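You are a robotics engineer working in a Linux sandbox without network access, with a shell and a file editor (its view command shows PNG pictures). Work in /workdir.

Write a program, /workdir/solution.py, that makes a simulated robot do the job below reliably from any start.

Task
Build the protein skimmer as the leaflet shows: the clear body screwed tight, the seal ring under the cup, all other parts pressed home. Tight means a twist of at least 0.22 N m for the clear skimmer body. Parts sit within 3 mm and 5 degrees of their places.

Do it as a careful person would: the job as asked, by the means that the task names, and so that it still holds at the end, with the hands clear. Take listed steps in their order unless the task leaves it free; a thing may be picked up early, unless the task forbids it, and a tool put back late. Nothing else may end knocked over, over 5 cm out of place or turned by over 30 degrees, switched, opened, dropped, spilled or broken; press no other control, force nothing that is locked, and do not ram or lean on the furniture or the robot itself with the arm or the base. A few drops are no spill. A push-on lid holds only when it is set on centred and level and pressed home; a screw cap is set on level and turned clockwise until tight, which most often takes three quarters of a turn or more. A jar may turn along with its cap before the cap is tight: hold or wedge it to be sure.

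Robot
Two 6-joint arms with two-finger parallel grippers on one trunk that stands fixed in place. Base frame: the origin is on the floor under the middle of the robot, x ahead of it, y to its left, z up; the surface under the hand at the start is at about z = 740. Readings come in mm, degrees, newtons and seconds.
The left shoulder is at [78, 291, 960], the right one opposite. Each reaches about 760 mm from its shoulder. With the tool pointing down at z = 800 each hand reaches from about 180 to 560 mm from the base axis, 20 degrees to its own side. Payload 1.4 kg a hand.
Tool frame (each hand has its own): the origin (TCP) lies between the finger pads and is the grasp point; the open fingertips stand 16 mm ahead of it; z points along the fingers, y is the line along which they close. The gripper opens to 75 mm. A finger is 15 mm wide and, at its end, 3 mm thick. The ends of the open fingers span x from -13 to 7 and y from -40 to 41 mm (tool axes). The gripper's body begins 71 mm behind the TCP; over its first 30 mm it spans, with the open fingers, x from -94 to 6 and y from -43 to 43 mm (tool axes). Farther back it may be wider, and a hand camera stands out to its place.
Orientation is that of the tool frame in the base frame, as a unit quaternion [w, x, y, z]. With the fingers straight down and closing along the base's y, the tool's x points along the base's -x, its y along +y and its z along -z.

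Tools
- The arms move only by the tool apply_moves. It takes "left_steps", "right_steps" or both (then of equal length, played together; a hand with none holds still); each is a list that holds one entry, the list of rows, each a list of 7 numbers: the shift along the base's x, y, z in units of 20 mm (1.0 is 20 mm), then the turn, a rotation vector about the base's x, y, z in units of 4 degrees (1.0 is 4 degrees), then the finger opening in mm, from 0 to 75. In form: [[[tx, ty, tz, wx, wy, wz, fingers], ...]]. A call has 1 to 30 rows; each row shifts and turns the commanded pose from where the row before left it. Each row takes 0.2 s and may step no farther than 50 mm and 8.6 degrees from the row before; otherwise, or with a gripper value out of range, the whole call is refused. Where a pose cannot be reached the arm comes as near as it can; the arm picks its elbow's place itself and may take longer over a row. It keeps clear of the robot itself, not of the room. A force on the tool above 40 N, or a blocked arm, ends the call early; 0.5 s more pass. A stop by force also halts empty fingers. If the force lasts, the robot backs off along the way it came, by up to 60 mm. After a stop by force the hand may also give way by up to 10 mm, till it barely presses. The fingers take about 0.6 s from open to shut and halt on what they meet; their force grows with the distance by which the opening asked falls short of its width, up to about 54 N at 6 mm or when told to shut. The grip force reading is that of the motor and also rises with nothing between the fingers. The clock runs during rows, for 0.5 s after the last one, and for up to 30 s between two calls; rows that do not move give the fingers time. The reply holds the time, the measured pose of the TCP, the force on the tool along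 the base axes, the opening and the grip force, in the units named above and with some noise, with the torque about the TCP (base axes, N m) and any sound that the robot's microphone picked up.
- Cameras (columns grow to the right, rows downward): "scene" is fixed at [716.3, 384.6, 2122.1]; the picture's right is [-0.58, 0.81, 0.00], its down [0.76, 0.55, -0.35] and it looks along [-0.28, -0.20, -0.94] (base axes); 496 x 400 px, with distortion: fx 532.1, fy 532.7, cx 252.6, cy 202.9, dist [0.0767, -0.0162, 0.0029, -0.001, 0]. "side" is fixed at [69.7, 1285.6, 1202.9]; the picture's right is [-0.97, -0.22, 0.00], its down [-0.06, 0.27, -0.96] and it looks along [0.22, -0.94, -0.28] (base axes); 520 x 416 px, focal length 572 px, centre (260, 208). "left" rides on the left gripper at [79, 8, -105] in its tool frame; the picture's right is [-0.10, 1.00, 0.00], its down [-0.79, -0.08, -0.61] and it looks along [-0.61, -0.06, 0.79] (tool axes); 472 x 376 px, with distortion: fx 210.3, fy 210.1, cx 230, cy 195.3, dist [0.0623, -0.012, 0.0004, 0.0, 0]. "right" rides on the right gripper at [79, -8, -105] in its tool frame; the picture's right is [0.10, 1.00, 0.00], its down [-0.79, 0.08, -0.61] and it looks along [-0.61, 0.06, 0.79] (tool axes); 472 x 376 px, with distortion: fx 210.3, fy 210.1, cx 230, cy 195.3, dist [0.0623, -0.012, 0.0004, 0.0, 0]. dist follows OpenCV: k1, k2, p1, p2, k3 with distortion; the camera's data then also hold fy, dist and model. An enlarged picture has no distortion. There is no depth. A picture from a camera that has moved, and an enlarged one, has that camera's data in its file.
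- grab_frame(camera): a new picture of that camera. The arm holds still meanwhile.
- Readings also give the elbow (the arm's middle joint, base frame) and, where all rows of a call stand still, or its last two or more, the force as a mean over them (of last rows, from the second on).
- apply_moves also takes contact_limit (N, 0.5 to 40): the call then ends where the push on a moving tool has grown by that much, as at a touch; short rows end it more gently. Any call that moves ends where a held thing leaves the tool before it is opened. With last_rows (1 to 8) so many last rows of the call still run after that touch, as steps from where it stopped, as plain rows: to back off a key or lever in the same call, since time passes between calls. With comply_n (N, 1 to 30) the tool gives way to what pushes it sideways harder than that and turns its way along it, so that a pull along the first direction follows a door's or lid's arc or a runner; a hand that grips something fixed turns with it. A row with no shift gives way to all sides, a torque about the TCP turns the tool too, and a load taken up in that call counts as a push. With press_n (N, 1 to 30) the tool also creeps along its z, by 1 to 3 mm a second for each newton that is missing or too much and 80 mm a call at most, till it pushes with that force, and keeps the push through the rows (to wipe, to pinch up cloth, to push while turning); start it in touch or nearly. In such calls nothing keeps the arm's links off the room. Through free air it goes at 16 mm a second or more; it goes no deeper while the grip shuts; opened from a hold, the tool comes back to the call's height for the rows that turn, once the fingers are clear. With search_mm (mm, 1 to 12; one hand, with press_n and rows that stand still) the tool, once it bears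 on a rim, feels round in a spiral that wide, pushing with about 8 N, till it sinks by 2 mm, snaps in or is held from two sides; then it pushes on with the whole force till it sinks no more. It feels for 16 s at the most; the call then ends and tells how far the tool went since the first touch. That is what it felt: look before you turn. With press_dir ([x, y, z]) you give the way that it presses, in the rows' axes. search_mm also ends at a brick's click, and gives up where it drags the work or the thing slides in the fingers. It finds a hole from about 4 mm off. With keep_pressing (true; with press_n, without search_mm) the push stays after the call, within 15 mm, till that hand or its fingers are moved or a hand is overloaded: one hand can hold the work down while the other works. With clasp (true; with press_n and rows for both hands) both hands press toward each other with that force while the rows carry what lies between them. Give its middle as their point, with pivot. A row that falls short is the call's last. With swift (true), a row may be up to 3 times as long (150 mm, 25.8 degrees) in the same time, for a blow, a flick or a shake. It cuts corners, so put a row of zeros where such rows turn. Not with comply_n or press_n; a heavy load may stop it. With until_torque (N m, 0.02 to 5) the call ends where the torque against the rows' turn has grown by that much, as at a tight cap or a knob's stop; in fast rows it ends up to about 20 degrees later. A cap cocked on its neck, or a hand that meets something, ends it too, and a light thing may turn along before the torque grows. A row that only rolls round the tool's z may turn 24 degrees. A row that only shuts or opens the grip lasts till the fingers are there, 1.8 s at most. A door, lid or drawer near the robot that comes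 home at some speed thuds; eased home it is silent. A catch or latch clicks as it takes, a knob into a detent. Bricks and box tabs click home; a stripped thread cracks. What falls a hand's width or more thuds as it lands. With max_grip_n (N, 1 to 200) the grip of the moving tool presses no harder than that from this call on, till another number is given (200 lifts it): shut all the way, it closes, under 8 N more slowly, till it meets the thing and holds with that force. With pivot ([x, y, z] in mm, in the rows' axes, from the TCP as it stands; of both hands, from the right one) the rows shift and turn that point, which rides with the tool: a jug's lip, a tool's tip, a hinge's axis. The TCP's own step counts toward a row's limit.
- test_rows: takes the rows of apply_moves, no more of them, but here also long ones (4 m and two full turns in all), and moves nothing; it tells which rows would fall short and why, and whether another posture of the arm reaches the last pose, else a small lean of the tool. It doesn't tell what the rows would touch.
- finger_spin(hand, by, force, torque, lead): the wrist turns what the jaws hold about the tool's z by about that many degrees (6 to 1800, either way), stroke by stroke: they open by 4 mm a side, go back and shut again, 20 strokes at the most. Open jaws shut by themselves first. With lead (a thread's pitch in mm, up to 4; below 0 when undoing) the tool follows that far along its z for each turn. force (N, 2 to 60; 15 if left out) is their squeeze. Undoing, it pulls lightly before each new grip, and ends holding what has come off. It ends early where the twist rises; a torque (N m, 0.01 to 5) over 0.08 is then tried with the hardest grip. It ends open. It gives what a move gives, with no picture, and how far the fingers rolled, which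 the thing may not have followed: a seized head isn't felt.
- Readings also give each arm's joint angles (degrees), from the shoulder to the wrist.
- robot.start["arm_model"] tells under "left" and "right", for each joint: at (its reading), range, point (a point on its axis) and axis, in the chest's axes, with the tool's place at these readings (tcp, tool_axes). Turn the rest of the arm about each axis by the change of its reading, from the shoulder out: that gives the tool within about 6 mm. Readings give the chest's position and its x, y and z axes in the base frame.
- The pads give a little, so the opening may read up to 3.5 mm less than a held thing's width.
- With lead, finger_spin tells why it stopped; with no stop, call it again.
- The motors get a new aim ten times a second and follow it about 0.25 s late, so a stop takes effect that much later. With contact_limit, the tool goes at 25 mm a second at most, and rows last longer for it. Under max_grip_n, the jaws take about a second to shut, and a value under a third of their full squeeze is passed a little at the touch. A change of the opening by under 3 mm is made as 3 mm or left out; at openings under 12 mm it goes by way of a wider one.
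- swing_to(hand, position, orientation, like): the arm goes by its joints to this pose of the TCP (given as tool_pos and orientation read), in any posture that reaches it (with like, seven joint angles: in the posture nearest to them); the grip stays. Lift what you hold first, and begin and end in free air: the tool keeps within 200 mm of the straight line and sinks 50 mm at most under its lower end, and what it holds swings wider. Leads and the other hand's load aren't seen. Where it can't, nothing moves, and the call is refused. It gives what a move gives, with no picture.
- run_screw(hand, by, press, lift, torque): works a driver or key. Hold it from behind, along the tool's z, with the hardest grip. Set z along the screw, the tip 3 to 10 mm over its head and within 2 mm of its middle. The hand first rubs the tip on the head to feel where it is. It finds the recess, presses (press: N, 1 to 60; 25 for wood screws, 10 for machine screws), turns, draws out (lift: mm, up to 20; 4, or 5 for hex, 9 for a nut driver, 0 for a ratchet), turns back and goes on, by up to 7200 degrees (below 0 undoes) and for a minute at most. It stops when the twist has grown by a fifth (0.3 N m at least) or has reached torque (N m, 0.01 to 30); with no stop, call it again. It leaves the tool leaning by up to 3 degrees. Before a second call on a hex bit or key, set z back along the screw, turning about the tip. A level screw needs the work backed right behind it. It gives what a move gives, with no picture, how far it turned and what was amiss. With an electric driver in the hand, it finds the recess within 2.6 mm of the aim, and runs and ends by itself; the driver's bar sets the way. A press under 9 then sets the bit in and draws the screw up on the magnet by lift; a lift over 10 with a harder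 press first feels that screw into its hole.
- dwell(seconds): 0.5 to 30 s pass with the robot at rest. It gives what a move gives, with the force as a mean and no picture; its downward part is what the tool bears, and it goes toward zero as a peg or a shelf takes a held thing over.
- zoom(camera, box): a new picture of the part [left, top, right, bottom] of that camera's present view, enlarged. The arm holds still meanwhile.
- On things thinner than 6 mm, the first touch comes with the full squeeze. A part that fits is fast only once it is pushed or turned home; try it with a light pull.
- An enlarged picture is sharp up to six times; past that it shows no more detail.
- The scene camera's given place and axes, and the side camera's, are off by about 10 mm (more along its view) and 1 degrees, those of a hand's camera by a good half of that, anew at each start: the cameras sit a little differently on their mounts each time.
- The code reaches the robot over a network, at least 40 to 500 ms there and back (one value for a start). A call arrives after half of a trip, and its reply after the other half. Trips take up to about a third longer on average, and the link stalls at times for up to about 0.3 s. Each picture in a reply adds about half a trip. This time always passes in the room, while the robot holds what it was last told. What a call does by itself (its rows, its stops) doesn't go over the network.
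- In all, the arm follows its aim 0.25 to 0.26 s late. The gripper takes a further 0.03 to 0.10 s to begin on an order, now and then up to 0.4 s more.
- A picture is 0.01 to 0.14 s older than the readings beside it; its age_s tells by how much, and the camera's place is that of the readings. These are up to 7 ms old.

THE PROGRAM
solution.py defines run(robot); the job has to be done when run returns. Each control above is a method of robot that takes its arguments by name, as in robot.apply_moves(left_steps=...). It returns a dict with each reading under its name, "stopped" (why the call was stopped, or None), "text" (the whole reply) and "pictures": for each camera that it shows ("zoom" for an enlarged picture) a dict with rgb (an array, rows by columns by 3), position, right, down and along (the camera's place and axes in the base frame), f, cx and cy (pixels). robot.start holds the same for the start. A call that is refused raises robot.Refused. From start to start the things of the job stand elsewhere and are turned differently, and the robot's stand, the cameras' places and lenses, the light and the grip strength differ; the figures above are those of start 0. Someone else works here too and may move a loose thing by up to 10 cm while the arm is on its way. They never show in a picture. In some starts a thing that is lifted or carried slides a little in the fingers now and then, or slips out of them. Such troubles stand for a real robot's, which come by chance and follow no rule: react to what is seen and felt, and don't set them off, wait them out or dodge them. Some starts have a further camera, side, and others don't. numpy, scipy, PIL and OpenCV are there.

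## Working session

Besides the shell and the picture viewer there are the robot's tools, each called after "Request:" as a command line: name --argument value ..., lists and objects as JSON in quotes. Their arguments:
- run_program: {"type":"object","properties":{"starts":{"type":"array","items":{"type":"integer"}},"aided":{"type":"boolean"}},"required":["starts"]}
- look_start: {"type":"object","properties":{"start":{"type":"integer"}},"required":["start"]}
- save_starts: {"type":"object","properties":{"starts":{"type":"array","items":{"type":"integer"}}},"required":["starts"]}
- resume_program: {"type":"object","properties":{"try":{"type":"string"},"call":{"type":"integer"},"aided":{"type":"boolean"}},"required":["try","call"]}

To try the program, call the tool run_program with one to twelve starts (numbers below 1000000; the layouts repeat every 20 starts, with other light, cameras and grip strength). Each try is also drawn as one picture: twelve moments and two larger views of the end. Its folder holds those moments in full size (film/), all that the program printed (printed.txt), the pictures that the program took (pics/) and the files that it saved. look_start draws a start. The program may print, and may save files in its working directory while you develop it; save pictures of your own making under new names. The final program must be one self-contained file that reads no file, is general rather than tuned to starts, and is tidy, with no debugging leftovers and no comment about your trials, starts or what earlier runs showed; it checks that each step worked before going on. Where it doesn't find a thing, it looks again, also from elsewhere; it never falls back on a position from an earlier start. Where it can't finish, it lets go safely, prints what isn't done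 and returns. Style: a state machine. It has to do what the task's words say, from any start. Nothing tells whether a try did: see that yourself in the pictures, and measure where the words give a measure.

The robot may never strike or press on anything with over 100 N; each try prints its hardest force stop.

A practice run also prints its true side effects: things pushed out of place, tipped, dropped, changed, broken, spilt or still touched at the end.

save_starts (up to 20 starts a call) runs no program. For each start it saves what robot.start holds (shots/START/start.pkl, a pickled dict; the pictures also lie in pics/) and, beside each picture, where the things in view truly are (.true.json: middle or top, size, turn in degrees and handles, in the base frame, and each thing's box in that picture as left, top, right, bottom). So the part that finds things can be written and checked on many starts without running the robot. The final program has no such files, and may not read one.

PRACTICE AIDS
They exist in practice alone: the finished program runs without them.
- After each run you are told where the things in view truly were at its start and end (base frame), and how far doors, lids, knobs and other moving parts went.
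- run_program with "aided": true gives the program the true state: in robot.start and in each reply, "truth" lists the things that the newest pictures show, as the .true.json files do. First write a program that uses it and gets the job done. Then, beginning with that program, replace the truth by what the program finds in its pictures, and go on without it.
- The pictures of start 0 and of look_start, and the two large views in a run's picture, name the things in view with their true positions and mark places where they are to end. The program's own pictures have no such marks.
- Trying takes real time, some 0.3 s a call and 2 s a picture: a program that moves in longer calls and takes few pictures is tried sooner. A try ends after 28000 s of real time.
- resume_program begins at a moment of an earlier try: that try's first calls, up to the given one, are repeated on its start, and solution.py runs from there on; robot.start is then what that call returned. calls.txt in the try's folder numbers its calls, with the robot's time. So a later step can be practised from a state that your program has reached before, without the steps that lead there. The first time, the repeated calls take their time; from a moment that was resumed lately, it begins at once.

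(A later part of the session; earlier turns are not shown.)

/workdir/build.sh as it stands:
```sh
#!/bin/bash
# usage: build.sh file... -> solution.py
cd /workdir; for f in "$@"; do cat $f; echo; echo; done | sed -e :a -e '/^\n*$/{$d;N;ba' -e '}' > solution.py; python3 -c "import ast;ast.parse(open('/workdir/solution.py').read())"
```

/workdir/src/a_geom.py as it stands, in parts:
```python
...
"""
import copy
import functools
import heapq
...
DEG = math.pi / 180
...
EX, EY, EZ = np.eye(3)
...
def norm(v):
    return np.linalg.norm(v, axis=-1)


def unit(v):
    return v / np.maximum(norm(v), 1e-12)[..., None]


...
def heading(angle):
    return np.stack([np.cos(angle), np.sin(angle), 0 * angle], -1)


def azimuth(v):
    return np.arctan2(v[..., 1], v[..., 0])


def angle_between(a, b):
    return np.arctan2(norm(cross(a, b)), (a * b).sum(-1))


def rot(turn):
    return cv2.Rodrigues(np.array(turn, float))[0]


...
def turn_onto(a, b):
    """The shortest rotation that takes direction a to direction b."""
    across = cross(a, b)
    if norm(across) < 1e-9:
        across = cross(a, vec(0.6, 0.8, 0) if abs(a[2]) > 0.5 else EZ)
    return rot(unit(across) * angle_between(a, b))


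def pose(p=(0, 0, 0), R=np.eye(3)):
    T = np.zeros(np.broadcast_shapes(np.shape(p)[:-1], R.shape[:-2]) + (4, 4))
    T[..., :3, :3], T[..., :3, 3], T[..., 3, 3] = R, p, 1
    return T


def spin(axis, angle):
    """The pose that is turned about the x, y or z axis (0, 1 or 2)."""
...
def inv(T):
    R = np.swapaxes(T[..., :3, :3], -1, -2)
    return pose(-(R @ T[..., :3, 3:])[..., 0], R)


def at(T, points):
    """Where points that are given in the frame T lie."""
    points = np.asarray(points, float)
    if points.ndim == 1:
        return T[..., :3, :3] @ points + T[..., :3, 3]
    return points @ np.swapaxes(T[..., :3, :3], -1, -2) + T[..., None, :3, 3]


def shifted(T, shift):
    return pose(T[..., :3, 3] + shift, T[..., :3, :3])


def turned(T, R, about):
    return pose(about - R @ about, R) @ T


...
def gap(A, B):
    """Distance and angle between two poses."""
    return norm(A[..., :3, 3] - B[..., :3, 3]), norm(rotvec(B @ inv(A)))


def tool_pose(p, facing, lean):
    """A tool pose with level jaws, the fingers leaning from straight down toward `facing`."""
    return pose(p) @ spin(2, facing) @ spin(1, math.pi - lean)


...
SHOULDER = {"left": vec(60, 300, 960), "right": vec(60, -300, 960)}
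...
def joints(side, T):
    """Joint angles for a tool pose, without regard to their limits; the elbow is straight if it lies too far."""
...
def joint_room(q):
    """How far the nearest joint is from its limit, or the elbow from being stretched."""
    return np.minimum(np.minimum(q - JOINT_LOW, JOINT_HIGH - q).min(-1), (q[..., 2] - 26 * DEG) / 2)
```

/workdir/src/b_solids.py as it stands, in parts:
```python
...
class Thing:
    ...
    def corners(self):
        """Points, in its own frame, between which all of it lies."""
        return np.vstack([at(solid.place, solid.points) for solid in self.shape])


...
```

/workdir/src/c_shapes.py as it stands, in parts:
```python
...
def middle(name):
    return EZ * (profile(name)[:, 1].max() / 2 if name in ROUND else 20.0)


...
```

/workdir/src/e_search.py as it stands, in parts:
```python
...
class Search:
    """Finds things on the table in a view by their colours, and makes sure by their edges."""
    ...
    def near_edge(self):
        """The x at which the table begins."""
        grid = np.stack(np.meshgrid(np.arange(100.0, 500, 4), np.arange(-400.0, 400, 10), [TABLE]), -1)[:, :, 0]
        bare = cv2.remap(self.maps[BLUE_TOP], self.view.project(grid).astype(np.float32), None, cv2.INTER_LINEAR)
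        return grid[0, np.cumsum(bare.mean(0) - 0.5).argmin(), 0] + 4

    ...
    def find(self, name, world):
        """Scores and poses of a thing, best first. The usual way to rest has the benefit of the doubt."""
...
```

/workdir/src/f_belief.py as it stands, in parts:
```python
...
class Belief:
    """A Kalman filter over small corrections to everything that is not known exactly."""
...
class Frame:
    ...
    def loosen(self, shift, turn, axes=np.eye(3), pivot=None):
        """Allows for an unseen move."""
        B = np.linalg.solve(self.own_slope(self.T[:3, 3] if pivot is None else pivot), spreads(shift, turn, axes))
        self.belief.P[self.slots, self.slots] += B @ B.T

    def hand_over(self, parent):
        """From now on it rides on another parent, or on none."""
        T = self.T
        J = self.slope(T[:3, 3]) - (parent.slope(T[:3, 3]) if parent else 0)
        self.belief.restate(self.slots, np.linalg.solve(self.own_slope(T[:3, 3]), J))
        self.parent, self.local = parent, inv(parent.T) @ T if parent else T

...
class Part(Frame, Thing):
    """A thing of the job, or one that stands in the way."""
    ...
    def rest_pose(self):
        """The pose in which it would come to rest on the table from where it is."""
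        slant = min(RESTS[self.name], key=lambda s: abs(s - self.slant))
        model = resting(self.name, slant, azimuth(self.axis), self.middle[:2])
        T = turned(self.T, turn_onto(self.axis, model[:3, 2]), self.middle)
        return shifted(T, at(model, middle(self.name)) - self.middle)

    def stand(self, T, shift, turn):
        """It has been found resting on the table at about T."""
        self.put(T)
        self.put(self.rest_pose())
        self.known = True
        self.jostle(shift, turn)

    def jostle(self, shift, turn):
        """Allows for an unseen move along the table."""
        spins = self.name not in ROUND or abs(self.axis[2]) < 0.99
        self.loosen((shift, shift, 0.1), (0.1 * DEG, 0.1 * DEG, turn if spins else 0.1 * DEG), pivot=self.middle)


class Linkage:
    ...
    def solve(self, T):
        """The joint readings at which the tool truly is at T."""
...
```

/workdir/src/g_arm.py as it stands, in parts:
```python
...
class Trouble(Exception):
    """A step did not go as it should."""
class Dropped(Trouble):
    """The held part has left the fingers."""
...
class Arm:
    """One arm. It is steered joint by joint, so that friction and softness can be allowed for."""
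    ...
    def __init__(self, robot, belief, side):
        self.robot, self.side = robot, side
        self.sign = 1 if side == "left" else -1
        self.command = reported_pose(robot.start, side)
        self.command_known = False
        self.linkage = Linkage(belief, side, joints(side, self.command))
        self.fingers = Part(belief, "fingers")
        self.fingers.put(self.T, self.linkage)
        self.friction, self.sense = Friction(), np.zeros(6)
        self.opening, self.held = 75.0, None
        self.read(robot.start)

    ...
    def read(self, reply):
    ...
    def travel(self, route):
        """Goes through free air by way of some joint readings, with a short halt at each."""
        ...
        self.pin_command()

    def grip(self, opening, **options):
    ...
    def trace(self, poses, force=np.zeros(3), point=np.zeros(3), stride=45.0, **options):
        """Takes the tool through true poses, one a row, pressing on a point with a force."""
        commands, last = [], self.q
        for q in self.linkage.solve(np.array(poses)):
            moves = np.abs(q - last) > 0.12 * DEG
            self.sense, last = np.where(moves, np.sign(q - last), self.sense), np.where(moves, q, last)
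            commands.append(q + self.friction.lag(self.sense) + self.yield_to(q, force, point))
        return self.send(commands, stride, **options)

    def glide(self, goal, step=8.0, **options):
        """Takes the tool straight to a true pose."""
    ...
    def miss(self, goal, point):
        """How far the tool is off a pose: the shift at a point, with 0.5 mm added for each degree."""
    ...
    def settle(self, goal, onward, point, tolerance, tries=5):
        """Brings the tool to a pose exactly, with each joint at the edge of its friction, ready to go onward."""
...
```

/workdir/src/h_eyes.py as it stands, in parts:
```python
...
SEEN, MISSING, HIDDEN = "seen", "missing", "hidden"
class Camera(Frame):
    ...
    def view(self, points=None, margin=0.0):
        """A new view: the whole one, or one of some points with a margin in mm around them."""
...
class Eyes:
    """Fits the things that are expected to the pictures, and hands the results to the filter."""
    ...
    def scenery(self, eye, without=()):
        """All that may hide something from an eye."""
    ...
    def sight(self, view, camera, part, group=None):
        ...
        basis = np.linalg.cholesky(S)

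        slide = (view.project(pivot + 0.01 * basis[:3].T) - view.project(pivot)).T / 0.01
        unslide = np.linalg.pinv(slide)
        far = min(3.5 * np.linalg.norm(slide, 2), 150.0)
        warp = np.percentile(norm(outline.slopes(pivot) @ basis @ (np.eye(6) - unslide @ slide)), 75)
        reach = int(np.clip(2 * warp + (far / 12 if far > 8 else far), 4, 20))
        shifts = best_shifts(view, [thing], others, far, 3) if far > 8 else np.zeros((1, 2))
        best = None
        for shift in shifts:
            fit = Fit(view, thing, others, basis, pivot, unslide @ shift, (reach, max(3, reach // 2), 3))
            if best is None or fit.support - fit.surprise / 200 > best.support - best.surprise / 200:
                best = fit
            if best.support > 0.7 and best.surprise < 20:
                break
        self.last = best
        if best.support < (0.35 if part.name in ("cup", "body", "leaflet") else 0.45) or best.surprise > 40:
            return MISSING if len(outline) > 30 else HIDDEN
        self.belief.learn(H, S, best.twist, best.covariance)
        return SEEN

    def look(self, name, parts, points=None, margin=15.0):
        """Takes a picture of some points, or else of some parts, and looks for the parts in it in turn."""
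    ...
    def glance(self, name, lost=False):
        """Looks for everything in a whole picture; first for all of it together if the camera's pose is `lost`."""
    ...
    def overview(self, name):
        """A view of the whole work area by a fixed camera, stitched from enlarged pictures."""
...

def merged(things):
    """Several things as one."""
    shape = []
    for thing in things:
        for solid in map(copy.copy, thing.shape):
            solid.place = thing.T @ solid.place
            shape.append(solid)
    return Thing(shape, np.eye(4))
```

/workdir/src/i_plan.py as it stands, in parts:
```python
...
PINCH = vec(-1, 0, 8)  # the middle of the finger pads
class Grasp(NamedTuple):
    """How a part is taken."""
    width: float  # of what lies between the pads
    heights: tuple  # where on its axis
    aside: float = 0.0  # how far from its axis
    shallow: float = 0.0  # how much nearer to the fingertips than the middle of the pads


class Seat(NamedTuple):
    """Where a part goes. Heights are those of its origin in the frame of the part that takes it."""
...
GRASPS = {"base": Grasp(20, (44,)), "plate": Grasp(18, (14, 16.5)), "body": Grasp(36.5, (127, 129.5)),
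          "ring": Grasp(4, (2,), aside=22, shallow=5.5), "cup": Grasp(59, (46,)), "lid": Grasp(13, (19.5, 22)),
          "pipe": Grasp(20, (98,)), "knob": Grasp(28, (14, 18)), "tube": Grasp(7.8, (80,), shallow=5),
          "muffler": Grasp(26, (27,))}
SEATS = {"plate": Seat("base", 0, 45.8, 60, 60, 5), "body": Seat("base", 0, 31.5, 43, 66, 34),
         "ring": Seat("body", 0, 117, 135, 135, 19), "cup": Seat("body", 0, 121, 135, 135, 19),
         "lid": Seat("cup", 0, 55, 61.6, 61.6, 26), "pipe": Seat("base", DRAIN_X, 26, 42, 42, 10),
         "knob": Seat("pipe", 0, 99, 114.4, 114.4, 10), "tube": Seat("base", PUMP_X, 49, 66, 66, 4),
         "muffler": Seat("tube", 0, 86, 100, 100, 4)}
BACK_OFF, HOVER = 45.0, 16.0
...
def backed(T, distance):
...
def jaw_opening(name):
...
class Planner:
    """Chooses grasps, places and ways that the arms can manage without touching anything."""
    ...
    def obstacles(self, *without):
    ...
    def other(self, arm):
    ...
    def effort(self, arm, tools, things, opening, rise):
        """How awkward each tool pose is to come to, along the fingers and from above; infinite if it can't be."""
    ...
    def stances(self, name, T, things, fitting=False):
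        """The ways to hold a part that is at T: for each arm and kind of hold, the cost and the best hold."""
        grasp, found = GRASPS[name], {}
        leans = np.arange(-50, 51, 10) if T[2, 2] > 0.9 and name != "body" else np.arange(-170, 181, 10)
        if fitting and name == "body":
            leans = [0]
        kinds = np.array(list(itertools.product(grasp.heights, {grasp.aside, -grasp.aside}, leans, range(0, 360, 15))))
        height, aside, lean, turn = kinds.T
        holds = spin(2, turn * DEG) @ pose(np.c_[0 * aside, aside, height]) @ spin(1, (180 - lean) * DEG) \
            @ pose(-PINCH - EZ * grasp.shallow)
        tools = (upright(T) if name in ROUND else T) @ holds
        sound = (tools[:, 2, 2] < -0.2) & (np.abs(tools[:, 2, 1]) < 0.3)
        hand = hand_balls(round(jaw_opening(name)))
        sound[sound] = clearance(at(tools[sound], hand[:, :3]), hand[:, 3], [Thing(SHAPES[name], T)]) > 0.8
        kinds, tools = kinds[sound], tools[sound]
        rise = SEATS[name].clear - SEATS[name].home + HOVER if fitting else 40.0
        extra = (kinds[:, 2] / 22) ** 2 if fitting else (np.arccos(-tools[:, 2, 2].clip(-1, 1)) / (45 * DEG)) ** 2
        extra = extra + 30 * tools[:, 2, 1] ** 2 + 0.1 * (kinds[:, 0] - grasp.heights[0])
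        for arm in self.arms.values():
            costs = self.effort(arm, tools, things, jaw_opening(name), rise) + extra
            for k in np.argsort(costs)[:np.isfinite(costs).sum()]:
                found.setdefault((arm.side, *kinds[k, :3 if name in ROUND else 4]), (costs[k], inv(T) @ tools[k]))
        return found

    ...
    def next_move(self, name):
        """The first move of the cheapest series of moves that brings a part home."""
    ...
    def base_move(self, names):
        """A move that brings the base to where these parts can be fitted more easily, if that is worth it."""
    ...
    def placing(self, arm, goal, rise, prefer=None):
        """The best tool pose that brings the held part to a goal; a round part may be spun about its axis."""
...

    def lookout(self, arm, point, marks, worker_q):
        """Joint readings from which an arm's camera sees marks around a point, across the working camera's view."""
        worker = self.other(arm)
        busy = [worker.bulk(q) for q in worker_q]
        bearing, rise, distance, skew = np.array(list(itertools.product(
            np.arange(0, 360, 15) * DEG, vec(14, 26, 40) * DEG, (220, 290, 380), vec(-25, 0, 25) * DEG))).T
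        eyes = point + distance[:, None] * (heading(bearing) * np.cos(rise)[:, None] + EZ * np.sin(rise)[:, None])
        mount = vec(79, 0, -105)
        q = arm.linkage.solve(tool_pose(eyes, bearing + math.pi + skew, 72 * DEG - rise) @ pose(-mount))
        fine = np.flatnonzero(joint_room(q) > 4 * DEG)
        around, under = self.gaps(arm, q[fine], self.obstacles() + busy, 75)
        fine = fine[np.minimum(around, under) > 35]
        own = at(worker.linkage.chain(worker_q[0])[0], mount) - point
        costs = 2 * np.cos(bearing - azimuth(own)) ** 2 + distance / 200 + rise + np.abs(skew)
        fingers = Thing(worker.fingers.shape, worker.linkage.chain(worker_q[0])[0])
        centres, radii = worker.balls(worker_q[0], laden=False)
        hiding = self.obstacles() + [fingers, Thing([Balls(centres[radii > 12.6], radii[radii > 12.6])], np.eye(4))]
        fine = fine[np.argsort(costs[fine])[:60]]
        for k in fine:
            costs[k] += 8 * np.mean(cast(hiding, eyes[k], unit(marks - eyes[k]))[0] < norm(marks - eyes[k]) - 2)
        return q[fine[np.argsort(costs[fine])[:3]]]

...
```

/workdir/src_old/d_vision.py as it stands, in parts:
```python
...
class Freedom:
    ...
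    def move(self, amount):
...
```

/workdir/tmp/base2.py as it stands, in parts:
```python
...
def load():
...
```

```bash
cd /workdir && python3 - <<'E'
import re
def sub(f,a,b,n=1):
    s=open(f).read(); assert s.count(a)>=1,(f,a); open(f,'w').write(s.replace(a,b) if n==0 else s.replace(a,b,n))
# ring by its outside
sub('src/i_plan.py','''    aside: float = 0.0  # how far from its axis
''','''    squeeze: float = 200.0  # N
''')
sub('src/i_plan.py','Grasp(4, (2,), aside=22, shallow=5.5)','Grasp(48.2, (2,), 3, shallow=4.5)')
sub('src/i_plan.py','''        kinds = np.array(list(itertools.product(grasp.heights, {grasp.aside, -grasp.aside}, leans, range(0, 360, 15))))
        height, aside, lean, turn = kinds.T
        holds = spin(2, turn * DEG) @ pose(np.c_[0 * aside, aside, height]) @ spin(1, (180 - lean) * DEG) \\
''','''        kinds = np.array(list(itertools.product(grasp.heights, leans, range(0, 360, 15))))
        height, lean, turn = kinds.T
        holds = spin(2, turn * DEG) @ pose(height[:, None] * EZ) @ spin(1, (180 - lean) * DEG) \\
''')
sub('src/i_plan.py','(kinds[:, 2] / 22)','(kinds[:, 1] / 22)')
sub('src/i_plan.py','kinds[k, :3 if name in ROUND else 4]','kinds[k, :2 if name in ROUND else 3]')
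sub('src/i_plan.py','Seat("body", 0, 117, 135, 135, 19)','Seat("body", 0, 117, 135, 135, 19)')
sub('src/g_arm.py','''        commands, last = [], self.q
        for q in self.linkage.solve(np.array(poses)):
''','''        commands, last = [], self.q
        for q, force in zip(self.linkage.solve(np.array(poses)), np.broadcast_to(force, (len(poses), 3))):
''')
sub('src/g_arm.py','self.opening, self.held = 75.0, None','self.opening, self.held, self.held_width = 75.0, None, 0.0')
sub('src/h_eyes.py','        self.last = best\n','')
sub('src/h_eyes.py','''        best = None
        for shift in shifts:
            fit = Fit(view, thing, others, basis, pivot, unslide @ shift, (reach, max(3, reach // 2), 3))
''','''        best = None
        for shift in shifts:
            fit = Fit(view, thing, others, basis, pivot, unslide @ shift, (reach, max(3, reach // 2), 3))
''')
sub('src/a_geom.py','import copy\n','import collections\nimport copy\n')
sub('src/h_eyes.py','''

def merged(things):''','''
    def discover(self, search, name, part):
        """Searches a camera's view for a part that rests on the table, and makes sure by a closer look."""
        camera = self.cameras[name]
        search.view.T = camera.T
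        part.known = False
        for score, T in search.find(part.name, self.scenery(camera.T[:3, 3]))[:3]:
            if score < 0.22:
                break
            part.stand(T, 60, 20 * DEG)
            part.pin(part.T, part.middle, (2, 2, 25), 2 * DEG, camera.T[:3, :3], camera)
            if self.look(name, [part])[part.name] != MISSING:
                return
            part.known = False


def merged(things):''')
E
cat > src/j_job.py <<'E'
# ------------------------------------------------------------------ the job

SEARCH_ORDER = ("leaflet", "base", "holder", "ring", "tube", "body", "muffler", "lid", "plate", "knob", "cup", "pipe")
IN_HOLDER = {"ring": (RING_X, 0, 19), "tube": (TUBE_X, 0, 10)}
PUSH = 30.0  # N


class Lost(Trouble):
    """A thing is not where it was."""


class Assembly:
    """The state machine. Each state is a method that returns the next one."""

    def __init__(self, robot):
        self.robot = robot
        belief = Belief()
        self.parts = {name: Part(belief, name) for name in SHAPES}
        self.arms = {side: Arm(robot, belief, side) for side in SHOULDER}
        self.eyes = Eyes(robot, belief, self.parts, self.arms)
        self.planner = Planner(self.parts, self.arms)
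        self.done, self.troubles = [], collections.Counter()
        self.calibrated = self.sited = False
        self.part = self.arm = self.helper = self.move = None

    def run(self, state=None):
        state = state or self.survey
        while state:
            try:
                state = state()
            except (Trouble, self.robot.Refused) as trouble:
                print(f"{state.__name__}: {trouble}")
                state = None

    # ---- helpers

    def go(self, arm, T):
        arm.travel(self.planner.route(arm, arm.linkage.solve(T)))

    def park(self, arm):
        goal = joints(arm.side, tool_pose((150, 520 * arm.sign, 1020), -15 * DEG * arm.sign, 22 * DEG))
        if np.abs(arm.q - goal).max() > 5 * DEG:
            arm.travel(self.planner.route(arm, goal))

    def seat(self, height=None):
        """The pose of the part on the axis of its seat: at home, or at a height."""
        seat = SEATS[self.part.name]
        return self.parts[seat.onto].T @ pose((seat.x, 0, seat.home if height is None else height))

    def misfit(self):
        """How far the part is beside the axis of its seat, how far above home, and how far tilted in degrees."""
        local = inv(self.seat()) @ self.part.T
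        return norm(local[:2, 3]), local[2, 3], angle_between(local[:3, 2], EZ) / DEG

    def tool_for(self, goal):
        """The tool's pose that brings the held part to a goal; a round part keeps its spin."""
        part = self.part
        if part.name in ROUND:
            goal = pose(goal[:3, 3], turn_onto(part.axis, goal[:3, 2]) @ part.T[:3, :3])
        return goal @ inv(part.local)

    def watch(self, camera, part):
        """Makes sure that a thing is where it is thought to be."""
        if self.eyes.look(camera, [part])[part.name] == MISSING:
            raise Lost(f"the {part.name} is not where it was")

    def allow_slide(self, shift, turn):
        """The held part may have slid between the pads."""
        T = self.arm.T
        self.part.loosen((shift, 0.1, shift), (0.2 * DEG, turn, 0.2 * DEG), T[:3, :3], at(T, PINCH))

    def check_load(self):
        """Finds out how the part lies in the fingers."""
        for shift, turn in ((1, 2 * DEG), (5, 12 * DEG)):
            self.allow_slide(shift, turn)
            if self.eyes.look(self.arm.side, [self.arm.fingers, self.part])[self.part.name] != MISSING:
                return
        raise Dropped(f"the {self.part.name} is not in the fingers")

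    def measure(self, closely):
        """Looks at the part and its seat with both hands' cameras."""
        seat = SEATS[self.part.name]
        onto = self.parts[seat.onto]
        rim = heading(np.arange(8) * 45 * DEG) * seat.radius
        points = np.vstack([at(self.seat(seat.mouth - 8), rim), at(self.part.T, rim + 8 * EZ), at(self.part.T, rim)])
        if not closely:
            points = np.vstack([at(thing.T, thing.corners()) for thing in (onto, self.part)])
        things = [self.parts["base"]] * (seat.onto != "base") + [onto, self.part]
        return [self.eyes.look(arm.side, things, points, 8.0) for arm in (self.arm, self.helper) if arm]

    # ---- states

    def survey(self):
        """With the arms out of the way: makes sure of the known things, and searches for the others."""
        for arm in self.arms.values():
            self.park(arm)
        search = Search(self.eyes.overview("scene"))
        for name in SEARCH_ORDER:
            part, holder = self.parts[name], self.parts["holder"]
            if name in IN_HOLDER and holder.known and not self.calibrated:
                part.put(holder.T @ pose(IN_HOLDER[name]), holder)
                part.loosen((1.5, 1.5, 0.2), DEG)
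                part.known = True
            if not part.known or self.eyes.look("scene", [part])[name] == MISSING:
                self.eyes.discover(search, "scene", part)
        self.planner.near_edge = search.near_edge()
        return self.choose if self.calibrated else self.calibrate

    def calibrate(self):
        """Each hand looks at its fingers, and at the table from a few postures."""
        for arm in self.arms.values():
            tips = at(arm.T, [(x, y, z) for x, z in ((7, 16), (-40, -25)) for y in (-45, 45)])
            for _ in range(2):
                self.eyes.look(arm.side, [arm.fingers], tips)
            lost = True
            for x, y, facing, lean in ((290, 250, -15, 0), (350, 130, -85, 10), (340, 330, 35, -5), (330, 200, -20, 25)):
                self.go(arm, tool_pose((x, y * arm.sign, 1000), facing * DEG * arm.sign, lean * DEG))
                lost = not self.eyes.glance(arm.side, lost) and lost
            if lost:
                raise Trouble(f"the {arm.side} hand's camera finds nothing")
            self.park(arm)
        self.calibrated = True
        return self.choose

    def choose(self):
        """Decides what to move next, with which arm, and where to."""
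        todo = [name for name in SEATS if name not in self.done]
        if not todo:
            return self.finish
        self.move = None if self.sited else self.planner.base_move(todo)
        self.sited = True
        self.part = self.parts["base" if self.move else todo[0]]
        self.move = self.move or self.planner.next_move(self.part.name)
        self.arm, self.helper = self.arms[self.move.side], None
        return self.reach

    def reach(self):
        """Brings the open fingers around the part, looking at it on the way."""
        arm, part, hold = self.arm, self.part, self.move.hold
        self.park(self.planner.other(arm))
        arm.opening = jaw_opening(part.name)
        high = shifted(backed(part.T @ hold, BACK_OFF), 40 * EZ)
        if joint_room(arm.linkage.solve(high)) > 3 * DEG:
            self.go(arm, high)
            self.eyes.glance(arm.side)
            self.watch(arm.side, part)
        self.go(arm, backed(part.T @ hold, BACK_OFF))
        self.watch(arm.side, part)
        for distance in (28, 0, 0):
            goal = backed(part.T @ hold, distance)
            if not distance and arm.miss(goal, at(goal, PINCH)) > 8:
                arm.glide(goal)
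            else:
                arm.settle(goal, goal[:3, 2], at(goal, PINCH), 1.2, tries=3)
            self.watch(arm.side, part)
            if arm.miss(part.T @ hold, at(goal, PINCH)) < 1.8:
                break
        return self.grasp

    def grasp(self):
        """Shuts the fingers on the part and lifts it."""
        arm, part = self.arm, self.part
        grasp = GRASPS[part.name]
        arm.grip(0, max_grip_n=grasp.squeeze)
        if not -5 < arm.width - grasp.width < 2.5:
            raise Trouble(f"the fingers have missed the {part.name}")
        arm.held, arm.held_width = part, arm.width
        part.hand_over(arm.linkage)
        part.loosen((1, 3, 0.5), 2 * DEG, arm.T[:3, :3], at(arm.T, PINCH))
        pinched = at(part.T, EZ * at(self.move.hold, PINCH)[2])
        jaws = arm.T[:3, 1]
        centred = turned(part.T, turn_onto(part.axis, unit(part.axis - jaws * (jaws @ part.axis))), pinched)
        part.pin(shifted(centred, jaws * (jaws @ (arm.T[:3, 3] - pinched))), pinched, (50, 0.4, 50),
                 (0.7 * DEG, 1, 0.7 * DEG), arm.T[:3, :3], arm.linkage)
        arm.glide(shifted(arm.T, 40 * EZ), step=5.0)
        self.check_load()
        return self.line_up if self.move.goal is None else self.set_down

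    def set_down(self):
        """Stands or lays the part on the table."""
        arm, part, goal = self.arm, self.part, self.move.goal
        self.go(arm, shifted(self.planner.placing(arm, goal, 40.0), 35 * EZ))
        self.check_load()
        self.eyes.glance(arm.side)
        tool = self.tool_for(goal)
        arm.settle(shifted(tool, 10 * EZ), -EZ, at(goal, middle(part.name)), 1.5, tries=3)
        arm.glide(shifted(tool, -2 * EZ), step=2.0)
        self.let_go(None)
        part.loosen(2, 3 * DEG, pivot=part.middle)
        part.pin(part.rest_pose(), part.middle, (50, 50, 0.2), (0.2 * DEG, 0.2 * DEG, 1))
        self.watch(arm.side, part)
        return self.choose

    def let_go(self, parent):
        """Opens the fingers and draws them back."""
        arm, part = self.arm, self.part
        arm.held = None
        part.hand_over(parent)
        arm.grip(jaw_opening(part.name))
        arm.glide(backed(arm.T, BACK_OFF), step=6.0)

    def line_up(self):
        """Brings the part just over its seat, guided by both hands' cameras."""
        arm, part, seat = self.arm, self.part, SEATS[self.part.name]
        rise = seat.clear - seat.home + HOVER
        tool = self.planner.placing(arm, self.seat(), rise)
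        if part.name == "body":
            tool = self.planner.stroke(arm, tool, self.seat())[0]
        self.go(arm, shifted(tool, rise * EZ))
        self.check_load()
        self.watch(arm.side, self.parts["base"])
        self.post_helper(tool, rise)
        self.measure(False)
        for height, tolerance in [(seat.clear + 3, 1.5)] * (seat.clear > seat.mouth) + [(seat.mouth + 3, 0.7)]:
            for _ in range(4):
                goal = self.seat(height)
                arm.settle(self.tool_for(goal), -goal[:3, 2], goal[:3, 3], tolerance, tries=4)
                self.measure(True)
                goal = self.seat(height)
                if arm.miss(self.tool_for(goal), goal[:3, 3]) < 1.4 * tolerance:
                    break
        return {"body": self.screw, "ring": self.slip_on}.get(part.name, self.press)

    def post_helper(self, tool, rise):
        """The other hand takes up a place from which it sees the joint from the side."""
        helper, seat = self.planner.other(self.arm), SEATS[self.part.name]
        mouth = self.seat(seat.mouth)
        marks = at(mouth, heading(np.arange(8) * 45 * DEG) * (seat.radius + 6) + 2 * EZ)
        postures = self.arm.linkage.solve(np.array([tool, shifted(tool, rise * EZ), backed(tool, BACK_OFF)]))
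        helper.opening, self.helper = 75.0, None
        for q in self.planner.lookout(helper, mouth[:3, 3], marks, postures):
            try:
                route = self.planner.route(helper, q)
            except Trouble:
                continue
            helper.travel(route)
            self.eyes.glance(helper.side)
            self.helper = helper
            return

    def bear(self, start, end):
        """Changes the push on the part, along the axis of its seat, from one force to another."""
        goal = self.seat(SEATS[self.part.name].home + self.misfit()[1])
        forces = np.linspace(start, end, 2 + int(abs(end - start) / 4))[1:]
        self.arm.trace([self.tool_for(goal)] * len(forces), -forces[:, None] * goal[:3, 2], goal[:3, 3])

    def press(self):
        """Pushes the part home."""
        arm = self.arm
        arm.glide(self.tool_for(self.seat()), step=2.0)
        print("entered", self.misfit())
        self.measure(True)
        print("seen", self.misfit())
        before = 0
        for force in (10, 20, PUSH, PUSH):
            self.bear(before, force)
            before = force
            print("force", force, self.misfit())
            self.allow_slide(1, DEG)
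            self.measure(True)
            print("seen", self.misfit())
        self.bear(PUSH, 0)
        return self.release

    def slip_on(self):
        """Lowers the ring over the neck."""
        self.arm.glide(self.tool_for(self.seat(SEATS["ring"].home + 4)), step=2.0)
        self.measure(True)
        print("seen", self.misfit())
        return self.release

    def screw(self):
        """Turns the body clockwise, stroke by stroke, till it is tight."""
        arm, part = self.arm, self.part
        arm.glide(self.tool_for(self.seat(SEATS["body"].home + 4)), step=2.0)
        print("entered", self.misfit())
        self.bear(0, 15)
        self.measure(True)
        print("seen", self.misfit())
        for stroke in range(4):
            for k in range(6):
                goal = self.seat(SEATS["body"].home + self.misfit()[1])
                tool = self.tool_for(goal)
                poses = [turned(tool, rot(-goal[:3, 2] * a * DEG), goal[:3, 3]) for a in np.arange(3, 25, 3)]
                if joint_room(arm.linkage.solve(poses[-1])) < 4 * DEG:
                    break
                whole = arm.trace(poses, -15 * goal[:3, 2], goal[:3, 3], until_torque=0.3)
                print("turned", azimuth(arm.T[:3, 0]) / DEG, self.misfit())
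                if not whole:
                    break
            self.parts["base"].jostle(1, 3 * DEG)
            self.allow_slide(1, DEG)
            self.measure(False)
            print("base", self.parts["base"].T[:2, 3], azimuth(self.parts["base"].T[:3, 0]) / DEG, self.misfit())
            self.bear(15, 0)
            if not whole:
                break
            start = self.planner.stroke(arm, arm.T, self.seat())
            arm.held = None
            part.hand_over(self.parts["base"])
            arm.grip(jaw_opening("body"))
            k = np.argmin(gap(start, arm.T)[1])
            arm.trace(start[:k + 1][::-1])
            arm.settle(start[0], -EZ, at(start[0], PINCH), 1.0, tries=3)
            arm.grip(0)
            arm.held, arm.held_width = part, arm.width
            part.hand_over(arm.linkage)
            self.bear(0, 15)
        return self.release

    def release(self):
        """Lets go of the part and checks where it sits."""
        part = self.part
        self.let_go(self.parts[SEATS[part.name].onto])
        part.loosen((1, 1, 3), 2 * DEG)
        self.measure(False)
        self.measure(True)
        print("released", part.name, self.misfit())
        self.done.append(part.name)
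        return self.choose

    def finish(self):
        for arm in self.arms.values():
            self.park(arm)


def run(robot):
    Assembly(robot).run()
E
python3 - <<'E'
def sub(f,a,b,n=1):
    s=open(f).read(); assert s.count(a)>=1,(f,a); open(f,'w').write(s.replace(a,b,n))
sub('/workdir/src/i_plan.py','''    def lookout(self''','''    def stroke(self, arm, tool, seat):
        """Tool poses, 5 degrees apart, of the longest clockwise turn about a seat's axis, up to half a turn."""
        tools = seat @ spin(2, np.arange(0, -720, -5) * DEG) @ inv(seat) @ tool
        costs = self.effort(arm, tools, self.obstacles("body", "plate"), jaw_opening("body"), 50.0)
        steps = np.abs(np.diff(arm.linkage.solve(tools), axis=0)).max(1)
        costs = np.where(steps < 20 * DEG, costs[1:] + costs[:-1], np.inf)
        for length in range(36, 5, -3):
            totals = np.lib.stride_tricks.sliding_window_view(costs, length).mean(1)
            if totals.min() < 12:
                return tools[totals.argmin():totals.argmin() + length + 1]
        raise Trouble("there is no room to turn the body")

    def lookout(self''')
E
cat > src/z_dev.py <<'E'
# ---- development wrapper (not in the final program)
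import pickle, time, io, os, traceback
np.set_printoptions(precision=2, suppress=True, linewidth=200, legacy="1.25")
RESUME = None
STOP_AT = None
#OPTIONS
LOG = {"calls": [], "sights": [], "states": []}
COUNT = [0]
TRUTH = {}
NAMES={'skimmer base':'base','black seal ring':'ring','red bubble plate':'plate','clear skimmer body':'body','collection cup':'cup','red cup lid':'lid','grey drain pipe':'pipe','red level knob':'knob','blue air tube':'tube','white air muffler':'muffler','skimmer parts holder':'holder'}
_print = print
def print(*a, **k):
    def f(x):
        if isinstance(x, (float, np.floating)): return "%.2f" % x
        if isinstance(x, tuple): return "(" + ", ".join(str(f(y)) for y in x) + ")"
        return x
    _print("[%d]" % COUNT[0], *map(f, a), **k)

class Recorder:
    def __init__(self, robot):
        self._robot, self.start, self.Refused = robot, robot.start, robot.Refused
    def __getattr__(self, name):
        if name.startswith("_"): raise AttributeError(name)
        def call(**kw):
            reply = getattr(self._robot, name)(**kw)
            COUNT[0] += 1
            slim = {k: v for k, v in reply.items() if k != "pictures"}
            slim["pictures"] = {c: {k: v for k, v in p.items() if k != "rgb"} for c, p in reply.get("pictures", {}).items()}
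            LOG["calls"].append((COUNT[0], name, kw, slim))
            for t in reply.get("truth") or []:
                if t["name"] in NAMES: TRUTH[NAMES[t["name"]]] = t
            if name not in ("zoom", "grab_frame"):
                side = kw.get("hand") or ("left" if "left_steps" in kw else "right")
                rows = kw.get(side + "_steps", [[]])[0]
                extra = {k: v for k, v in reply.items() if "sound" in k or "heard" in k}
                print("   ~", name[:5], side[0], len(rows), "t%.0f" % reply["time_s"], np.array(reply[side + "_tool_pos"]), "F", np.array(reply[side + "_ft_force"]),
                      "M", np.array(reply[side + "_ft_torque"]), "w", reply[side + "_width"], reply[side + "_grasp_force"], reply["stopped"] or "", extra or "")
            return reply
        return call

class _P(pickle.Pickler):
    def persistent_id(self, o):
        if isinstance(o, type) and globals().get(o.__name__) is o and o.__module__ == Assembly.__module__: return ("class", o.__name__)
        if isinstance(o, Recorder): return ("robot", 0)
        if isinstance(o, np.ndarray) and o.ndim == 3 and o.size > 100000: return ("none", 0)
        if isinstance(o, list):
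            for n, s in SHAPES.items():
                if o is s: return ("shape", n)
def _load(data, robot):
    class U(pickle.Unpickler):
        def persistent_load(self, i):
            return {"class": lambda: globals()[i[1]], "robot": lambda: robot, "none": lambda: None, "shape": lambda: SHAPES[i[1]]}[i[0]]()
    return U(io.BytesIO(data)).load()

_fits = []
_Fit_init = Fit.__init__
def _fit(self, *a, **k):
    _Fit_init(self, *a, **k); _fits.append(self)
Fit.__init__ = _fit
_sight = Eyes.sight
def _logged_sight(self, view, camera, part, *a, **k):
    del _fits[:]
    C, T0 = camera.T.copy(), part.T.copy()
    result = _sight(self, view, camera, part, *a, **k)
    best = max(_fits, key=lambda f: f.support - f.surprise / 200) if _fits else None
    group = bool(a and a[0] or k.get("group"))
    if best is not None:
        LOG["sights"].append(dict(call=COUNT[0], cam=camera.name, part=part.name, group=group, result=result, C=C, T0=T0, T=best.T, width=self.arms[camera.name].width if camera.name in self.arms else 0,
                                  support=best.support, surprise=best.surprise, count=best.count))
        _seen.append("%s%s%s %.2f/%.0f/%d/%.1f" % ("*" if group else "", part.name, "" if result == SEEN else "!" + result, best.support, best.surprise, best.count, norm(best.twist[:3])))
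    else: _seen.append(part.name + "-")
    return result
_seen = []
Eyes.sight = _logged_sight
def _wrap_look(name):
    inner = getattr(Eyes, name)
    def outer(self, cam, *a, **k):
        del _seen[:]
        r = inner(self, cam, *a, **k)
        print("   o", name, cam, "; ".join(_seen))
        return r
    setattr(Eyes, name, outer)
for _n in ("look", "glance"): _wrap_look(_n)

class _Stop(BaseException): pass
def _wrap_state(name):
    inner = getattr(Assembly, name)
    @functools.wraps(inner)
    def outer(self, *a):
        buf = io.BytesIO(); _P(buf).dump(self)
        part = self.part.name if self.part else ""
        LOG["states"].append((COUNT[0], name, part, buf.getvalue()))
        print("==", name, part, self.arm.side if self.arm else "", "wall %.0f cpu %.0f" % (time.time() - T0[0], time.process_time()))
        if STOP_AT and STOP_AT(self, name, part): raise _Stop
        return inner(self, *a)
    setattr(Assembly, name, outer)
for _n in STATES if "STATES" in globals() else "survey calibrate choose reach grasp set_down line_up press screw slip_on release check recover inspect finish give_up put_back explore".split():
    if hasattr(Assembly, _n): _wrap_state(_n)
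T0 = [time.time()]

def run(robot):
    robot = Recorder(robot)
    try:
        if RESUME:
            log = pickle.load(open("/workdir/runs/%s/log.pkl" % RESUME[0], "rb"))
            call, state, _, data = [s for s in log["states"] if s[0] == RESUME[1] and (len(RESUME) < 3 or s[1] == RESUME[2])][0]
            COUNT[0] = call
            job = _load(data, robot)
            job.run(getattr(job, state))
        else:
            Assembly(robot).run()
    except _Stop:
        pass
    except Exception:
        _print(traceback.format_exc())
    finally:
        pickle.dump(LOG, open("log.pkl", "wb"))
        _print("wall %.0f cpu %.0f calls %d" % (time.time() - T0[0], time.process_time(), COUNT[0]))
E
cat > dev.sh <<'E'
#!/bin/bash
# usage: dev.sh 'python option lines' -> solution.py with the development wrapper
cd /workdir; python3 - "$1" <<'P'
import sys
open('tmp/z.py','w').write(open('src/z_dev.py').read().replace('#OPTIONS',sys.argv[1]))
P
./build.sh src/[a-y]_*.py tmp/z.py
E
chmod +x dev.sh; ./dev.sh 'STOP_AT=lambda job,state,part: state=="choose"'; export OMP_NUM_THREADS=1; timeout 500 python3 tmp/plan.py 6 14
```

```text
6 30s edge 212 cost 19 18s plate:[4]L0 body:[12]L100>L60>L0 ring:[8]R20 cup:[4]R10 lid:[5]R20 pipe:[4]L10 knob:[4]L0 tube:[4]R10 muffler:[9]R50>L0
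14 25s edge 216 cost 14 17s plate:[4]L0 body:[9]L60>R0 ring:[6]R0 cup:[3]R10 lid:[4]R10 pipe:[4]L10 knob:[4]R0 tube:[3]R0 muffler:[10]R50
```

Request:
run_program --starts '[6,14]' --aided true

```text
start 6: the program ran to its end; ended at 84 s after 47 calls; force stops 0; side effects: none; picture: runs/011_start6/film.png
truly, at the start (base frame, mm): skimmer base middle [345.0, 33.0, 773.0], turned 20.0 degrees; black seal ring middle [536.0, -41.0, 761.0], turned -106.0 degrees; red bubble plate middle [493.0, 236.0, 750.0], turned -112.0 degrees; clear skimmer body middle [328.0, 257.0, 773.0], turned -17.0 degrees; collection cup middle [483.0, -254.0, 771.0], turned 136.0 degrees; red cup lid middle [275.0, -295.0, 753.0], turned 154.0 degrees; grey drain pipe middle [498.0, 501.0, 797.0], turned -115.0 degrees; red level knob middle [285.0, 170.0, 754.0], turned 5.0 degrees; blue air tube middle [514.0, -119.0, 800.0], turned -106.0 degrees; white air muffler middle [280.0, -136.0, 753.0], turned -93.0 degrees; skimmer parts holder middle [528.0, -69.0, 754.0], turned -106.0 degrees; leaflet middle [721.0, 171.0, 873.0], turned -94.0 degrees
truly, at the end (base frame, mm): skimmer base middle [345.0, 33.0, 773.0], turned 20.0 degrees; black seal ring middle [536.0, -41.0, 761.0], turned -106.0 degrees; red bubble plate middle [493.0, 236.0, 750.0], turned -112.0 degrees; clear skimmer body middle [328.0, 257.0, 773.0], turned -17.0 degrees; collection cup middle [483.0, -254.0, 771.0], turned 136.0 degrees; red cup lid middle [275.0, -295.0, 753.0], turned 154.0 degrees; grey drain pipe middle [498.0, 501.0, 797.0], turned -115.0 degrees; red level knob middle [285.0, 170.0, 754.0], turned 5.0 degrees; blue air tube middle [514.0, -119.0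, 800.0], turned -106.0 degrees; white air muffler middle [280.0, -136.0, 753.0], turned -93.0 degrees
ly l 9 t54 [349.2 141.5 996.1] F [0.7 1.1 0.5] M [ 0.03  0.06 -0.01] w 74.90 0.10  
[31]    o glance left base 0.81/0/268/2.7; body-; holder 0.97/0/44/0.8; pipe-; tube-; plate-; cup 0.77/0/26/0.7; ring 0.77/0/43/0.2; lid 0.98/0/41/0.5; muffler 0.59/0/60/0.3; knob 0.88/0/34/0.1
[32]    ~ apply l 16 t58 [342.9 311.8 997.7] F [ 0.4 -0.6 -0.3] M [-0.03  0.    0.02] w 74.90 0.00  
[33]    o glance left base 0.73/0/182/0.7; body 0.63/0/149/1.1; holder 0.89/0/28/0.7; pipe-; tube-; plate 1.00/0/47/0.4; cup-; ring 0.67/0/57/0.4; lid-; muffler-; knob 0.95/0/34/0.1
[34]    ~ apply l 8 t61 [336.5 188.9 991.9] F [ 3.7 -0.5  2. ] M [-0.06  0.09 -0.02] w 74.90 0.00  
[35]    o glance left base 0.75/0/272/1.5; body 0.56/0/65/0.7; holder 0.83/1/70/1.5; pipe-; tube-; plate 0.99/0/50/0.5; cup 0.75/0/32/0.3; lid 0.84/0/34/0.6; ring 0.61/0/36/0.2; knob-; muffler 0.62/0/59/0.4
[36]    ~ apply l 11 t65 [ 151.2  504.  1016.5] F [ 0.7 -2.7 -2.5] M [0.04 0.05 0.03] w 74.90 0.20  
[37]    o look right fingers 0.97/2/189/5.5
[38]    o look right fingers 0.96/0/195/0.1
[39]    ~ apply r 8 t68 [ 287.5 -249.6  999.1] F [-3.4 -1.2 -2.3] M [0.07 0.   0.03] w 74.90 0.10  
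[40]    o glance right *base 0.84/1/445/9.1; base 0.82/0/237/2.6; holder 0.98/0/60/1.0; tube 0.82/0/36/0.5; body 0.64/0/43/0.6; lid 0.96/0/33/0.8; cup 0.85/0/52/0.6; pipe-; muffler 0.94/0/45/0.5; ring 0.68/0/25/0.1; plate 0.97/0/44/0.6; knob 1.00/0/29/0.3
[41]    ~ apply r 10 t72 [ 350.8 -123.5 1001.3] F [-0.5 -0.8  0.2] M [ 0.02  0.07 -0.07] w 74.90 0.10  
[42]    o glance right base 0.76/1/265/4.4; holder 0.85/0/85/0.8; tube 0.94/0/37/0.6; body 0.44/0/103/0.4; cup-; lid-; pipe!missing 0.44/0/38/0.5; muffler 0.93/0/41/0.6; ring 0.72/0/61/0.2; plate 0.98/0/32/0.4; knob 0.97/0/29/0.1
[43]    ~ apply r 16 t77 [ 342.7 -329.7  999.5] F [-0.2  1.   0.5] M [ 0.01 -0.03  0.01] w 74.90 0.00  
[44]    o glance right base-; holder 0.90/0/77/3.1; tube 0.98/0/33/0.4; body-; lid 1.00/0/21/0.4; cup 0.85/0/47/0.8; pipe-; muffler-; ring 0.79/0/56/0.3; plate-; knob-
[45]    ~ apply r 8 t80 [ 334.1 -192.  1003.6] F [4.5 1.2 2.3] M [-0.01  0.07 -0.07] w 74.90 0.10  
[46]    o glance right base 0.78/0/248/2.1; holder 1.00/1/77/1.3; tube 0.86/0/37/0.6; body 0.55/0/46/0.4; lid-; cup 0.90/0/59/0.8; pipe 0.71/0/38/0.7; muffler-; ring 0.75/0/40/0.2; plate 1.00/0/43/0.6; knob 0.73/0/25/0.1
[47]    ~ apply r 11 t84 [ 149.3 -517.7 1019.5] F [ 0.7 -0.9 -0.3] M [-0.05  0.08 -0.05] w 74.90 0.00  
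[47] == choose   wall 80 cpu 33
wall 80 cpu 33 calls 47

start 14: the program ran to its end; ended at 57 s after 47 calls; force stops 0; side effects: none; picture: runs/011_start14/film.png
truly, at the start (base frame, mm): skimmer base middle [379.0, -73.0, 773.0], turned 118.0 degrees; black seal ring middle [490.0, -277.0, 761.0], turned -95.0 degrees; red bubble plate middle [442.0, 105.0, 750.0], turned 33.0 degrees; clear skimmer body middle [590.0, 346.0, 773.0], turned -113.0 degrees; collection cup middle [357.0, -410.0, 771.0], turned 176.0 degrees; red cup lid middle [589.0, -237.0, 753.0], turned -87.0 degrees; grey drain pipe middle [405.0, 335.0, 797.0], turned -87.0 degrees; red level knob middle [543.0, -30.0, 754.0], turned -100.0 degrees; blue air tube middle [482.0, -359.0, 800.0], turned -95.0 degrees; white air muffler middle [440.0, -473.0, 753.0], turned -160.0 degrees; skimmer parts holder middle [487.0, -307.0, 754.0], turned -95.0 degrees
truly, at the end (base frame, mm): skimmer base middle [379.0, -73.0, 773.0], turned 118.0 degrees; black seal ring middle [490.0, -277.0, 761.0], turned -95.0 degrees; red bubble plate middle [442.0, 105.0, 750.0], turned 33.0 degrees; clear skimmer body middle [590.0, 346.0, 773.0], turned -113.0 degrees; collection cup middle [357.0, -410.0, 771.0], turned 176.0 degrees; red cup lid middle [589.0, -237.0, 753.0], turned -87.0 degrees; grey drain pipe middle [405.0, 335.0, 797.0], turned -87.0 degrees; red level knob middle [543.0, -30.0, 754.0], turned -100.0 degrees; blue air tube middle [482.0, -359.0, 800.0], turned -95.0 degrees; white air muffler middle [440.0, -473.0, 753.0], turned -160.0 degrees
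/0.2; knob-; muffler-
[30]    ~ apply l 9 t31 [352.2 130.5 997. ] F [-4.3  3.  -3. ] M [ 0.03 -0.03  0.06] w 75.00 0.10  
[31]    o glance left base 0.81/0/247/2.7; pipe-; body-; holder 0.66/0/59/0.7; plate 1.00/1/52/2.5; tube 1.00/0/29/0.3; lid-; cup 0.76/0/28/0.7; ring-; knob 1.00/0/33/0.6; muffler 0.97/0/34/0.1
[32]    ~ apply l 16 t35 [ 345.8  326.6 1000.4] F [-2.1  0.2 -0.1] M [-0.03 -0.02 -0.02] w 75.00 0.00  
[33]    o glance left base-; pipe 0.78/0/54/3.6; body 0.47/0/73/1.6; holder-; tube-; plate 1.00/0/48/0.7; lid-; cup-; ring-; knob-; muffler-
[34]    ~ apply l 8 t38 [336.  198.5 997.2] F [ 4.7 -1.8  2.4] M [0.02 0.1  0.02] w 75.00 0.00  
[35]    o glance left base 0.76/0/238/3.2; pipe 0.91/0/54/0.6; body 0.54/0/120/0.2; holder 0.84/1/63/1.3; tube 0.94/0/30/0.6; plate 1.00/0/50/0.3; lid 0.90/0/42/0.5; cup-; ring 0.60/0/30/0.2; knob 0.98/0/29/0.3; muffler 0.68/0/44/0.4
[36]    ~ apply l 11 t41 [ 148.1  520.4 1017.1] F [1.2 0.7 1.5] M [-0.03  0.09  0.07] w 75.00 0.10  
[37]    o look right fingers 0.96/2/191/2.7
[38]    o look right fingers 0.97/0/195/0.0
[39]    ~ apply r 8 t44 [ 289.1 -251.7  999.8] F [-2.7 -1.4 -1.9] M [0.02 0.   0.05] w 75.00 0.00  
[40]    o glance right *base 0.81/1/463/8.6; base 0.76/0/231/1.5; holder 0.96/0/65/0.6; tube 0.95/0/22/0.2; body 0.56/0/68/0.5; pipe 0.79/0/14/0.4; cup 0.99/0/51/1.1; lid 0.94/0/41/0.3; ring 0.83/0/42/0.1; plate 0.97/0/42/0.5; muffler 0.95/0/44/0.2; knob 1.00/0/14/0.1
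[41]    ~ apply r 10 t47 [ 352.5 -131.5  998.8] F [-2.4 -2.4 -1.9] M [-0.04  0.03 -0.05] w 75.00 0.10  
[42]    o glance right base 0.83/0/262/2.6; holder-; tube-; body-; pipe 0.89/0/36/0.5; cup-; lid-; ring-; plate 1.00/0/44/0.7; muffler-; knob 0.97/0/34/0.5
[43]    ~ apply r 16 t51 [ 345.6 -328.8  999.2] F [-3.   1.2 -1.4] M [-0.05 -0.04  0.05] w 75.00 0.00  
[44]    o glance right base 0.84/0/188/2.1; holder 0.97/0/75/1.4; tube 0.92/0/36/0.4; body-; cup 0.95/0/53/0.4; pipe-; lid 0.96/0/33/0.5; ring 0.86/0/51/0.1; plate-; muffler 0.93/0/29/0.2; knob 0.90/0/30/1.0
[45]    ~ apply r 8 t54 [ 336.8 -198.3  999.4] F [4.6 0.4 3.1] M [-0.01  0.07  0.02] w 75.00 0.10  
[46]    o glance right base 0.75/0/270/1.1; holder 0.98/0/81/1.0; tube 0.95/0/35/0.3; body 0.45/0/88/0.2; pipe 0.88/0/34/1.0; cup-; lid 1.00/0/43/0.2; ring 0.76/0/67/0.2; plate 0.93/0/45/0.7; muffler-; knob 1.00/0/31/0.4
[47]    ~ apply r 11 t57 [ 148.4 -518.8 1020.3] F [-0.2 -1.2  0.7] M [0.04 0.04 0.  ] w 75.00 0.00  
[47] == choose   wall 54 cpu 18
wall 54 cpu 18 calls 47
```

```bash
cd /workdir && python3 - <<'E'
def sub(f,a,b,n=1):
    s=open(f).read(); assert s.count(a)>=1,(f,a); open(f,'w').write(s.replace(a,b,n))
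sub('src/z_dev.py','''    _print("[%d]" % COUNT[0], *map(f, a), **k)''','''    with open("trace.txt", "a") as out: _print("[%d]" % COUNT[0], *map(f, a), file=out)
    if a and isinstance(a[0], str) and (":" in a[0] or a[0].startswith("Not")): _print("[%d]" % COUNT[0], *map(f, a))''')
sub('src/z_dev.py','''        print("==", name, part,''','''        if TRUTH and part in TRUTH and name in ("choose", "release", "press", "screw", "check"):
            t, b = TRUTH[part], TRUTH.get("base", {})
            print("   truth", t["centre"], t["tilt"], t["yaw"], t["foot_top_z"], "base", b.get("centre"), b.get("yaw"), b.get("tilt"))
        print("==", name, part,''')
E
./dev.sh ''; grep -n "fingers\|discover\|look scene" runs/011_start6/printed.txt | head -30 | cut -c1-150
```

```text
6:[14]    o look scene leaflet 0.77/1/329/2.1
7:[15]    o look scene base 0.79/0/706/2.3
8:[16]    o look scene holder 0.97/0/290/0.4
9:[17]    o look scene ring 0.76/0/165/2.5
10:[18]    o look scene tube 0.89/0/92/0.5
11:[19]    o look scene body 0.71/1/467/1.3
12:[20]    o look scene muffler 0.93/0/121/0.9
13:[21]    o look scene lid 0.99/0/122/0.9
14:[22]    o look scene plate 0.94/0/128/1.1
15:[23]    o look scene knob 1.00/0/78/2.2
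16:[24]    o look scene cup 0.99/0/196/1.7
17:[25]    o look scene pipe 0.97/1/123/3.5
19:[26]    o look left fingers 0.93/2/190/7.1
20:[27]    o look left fingers 0.94/0/193/0.1
30:[37]    o look right fingers 0.97/2/189/5.5
31:[38]    o look right fingers 0.96/0/195/0.1
```

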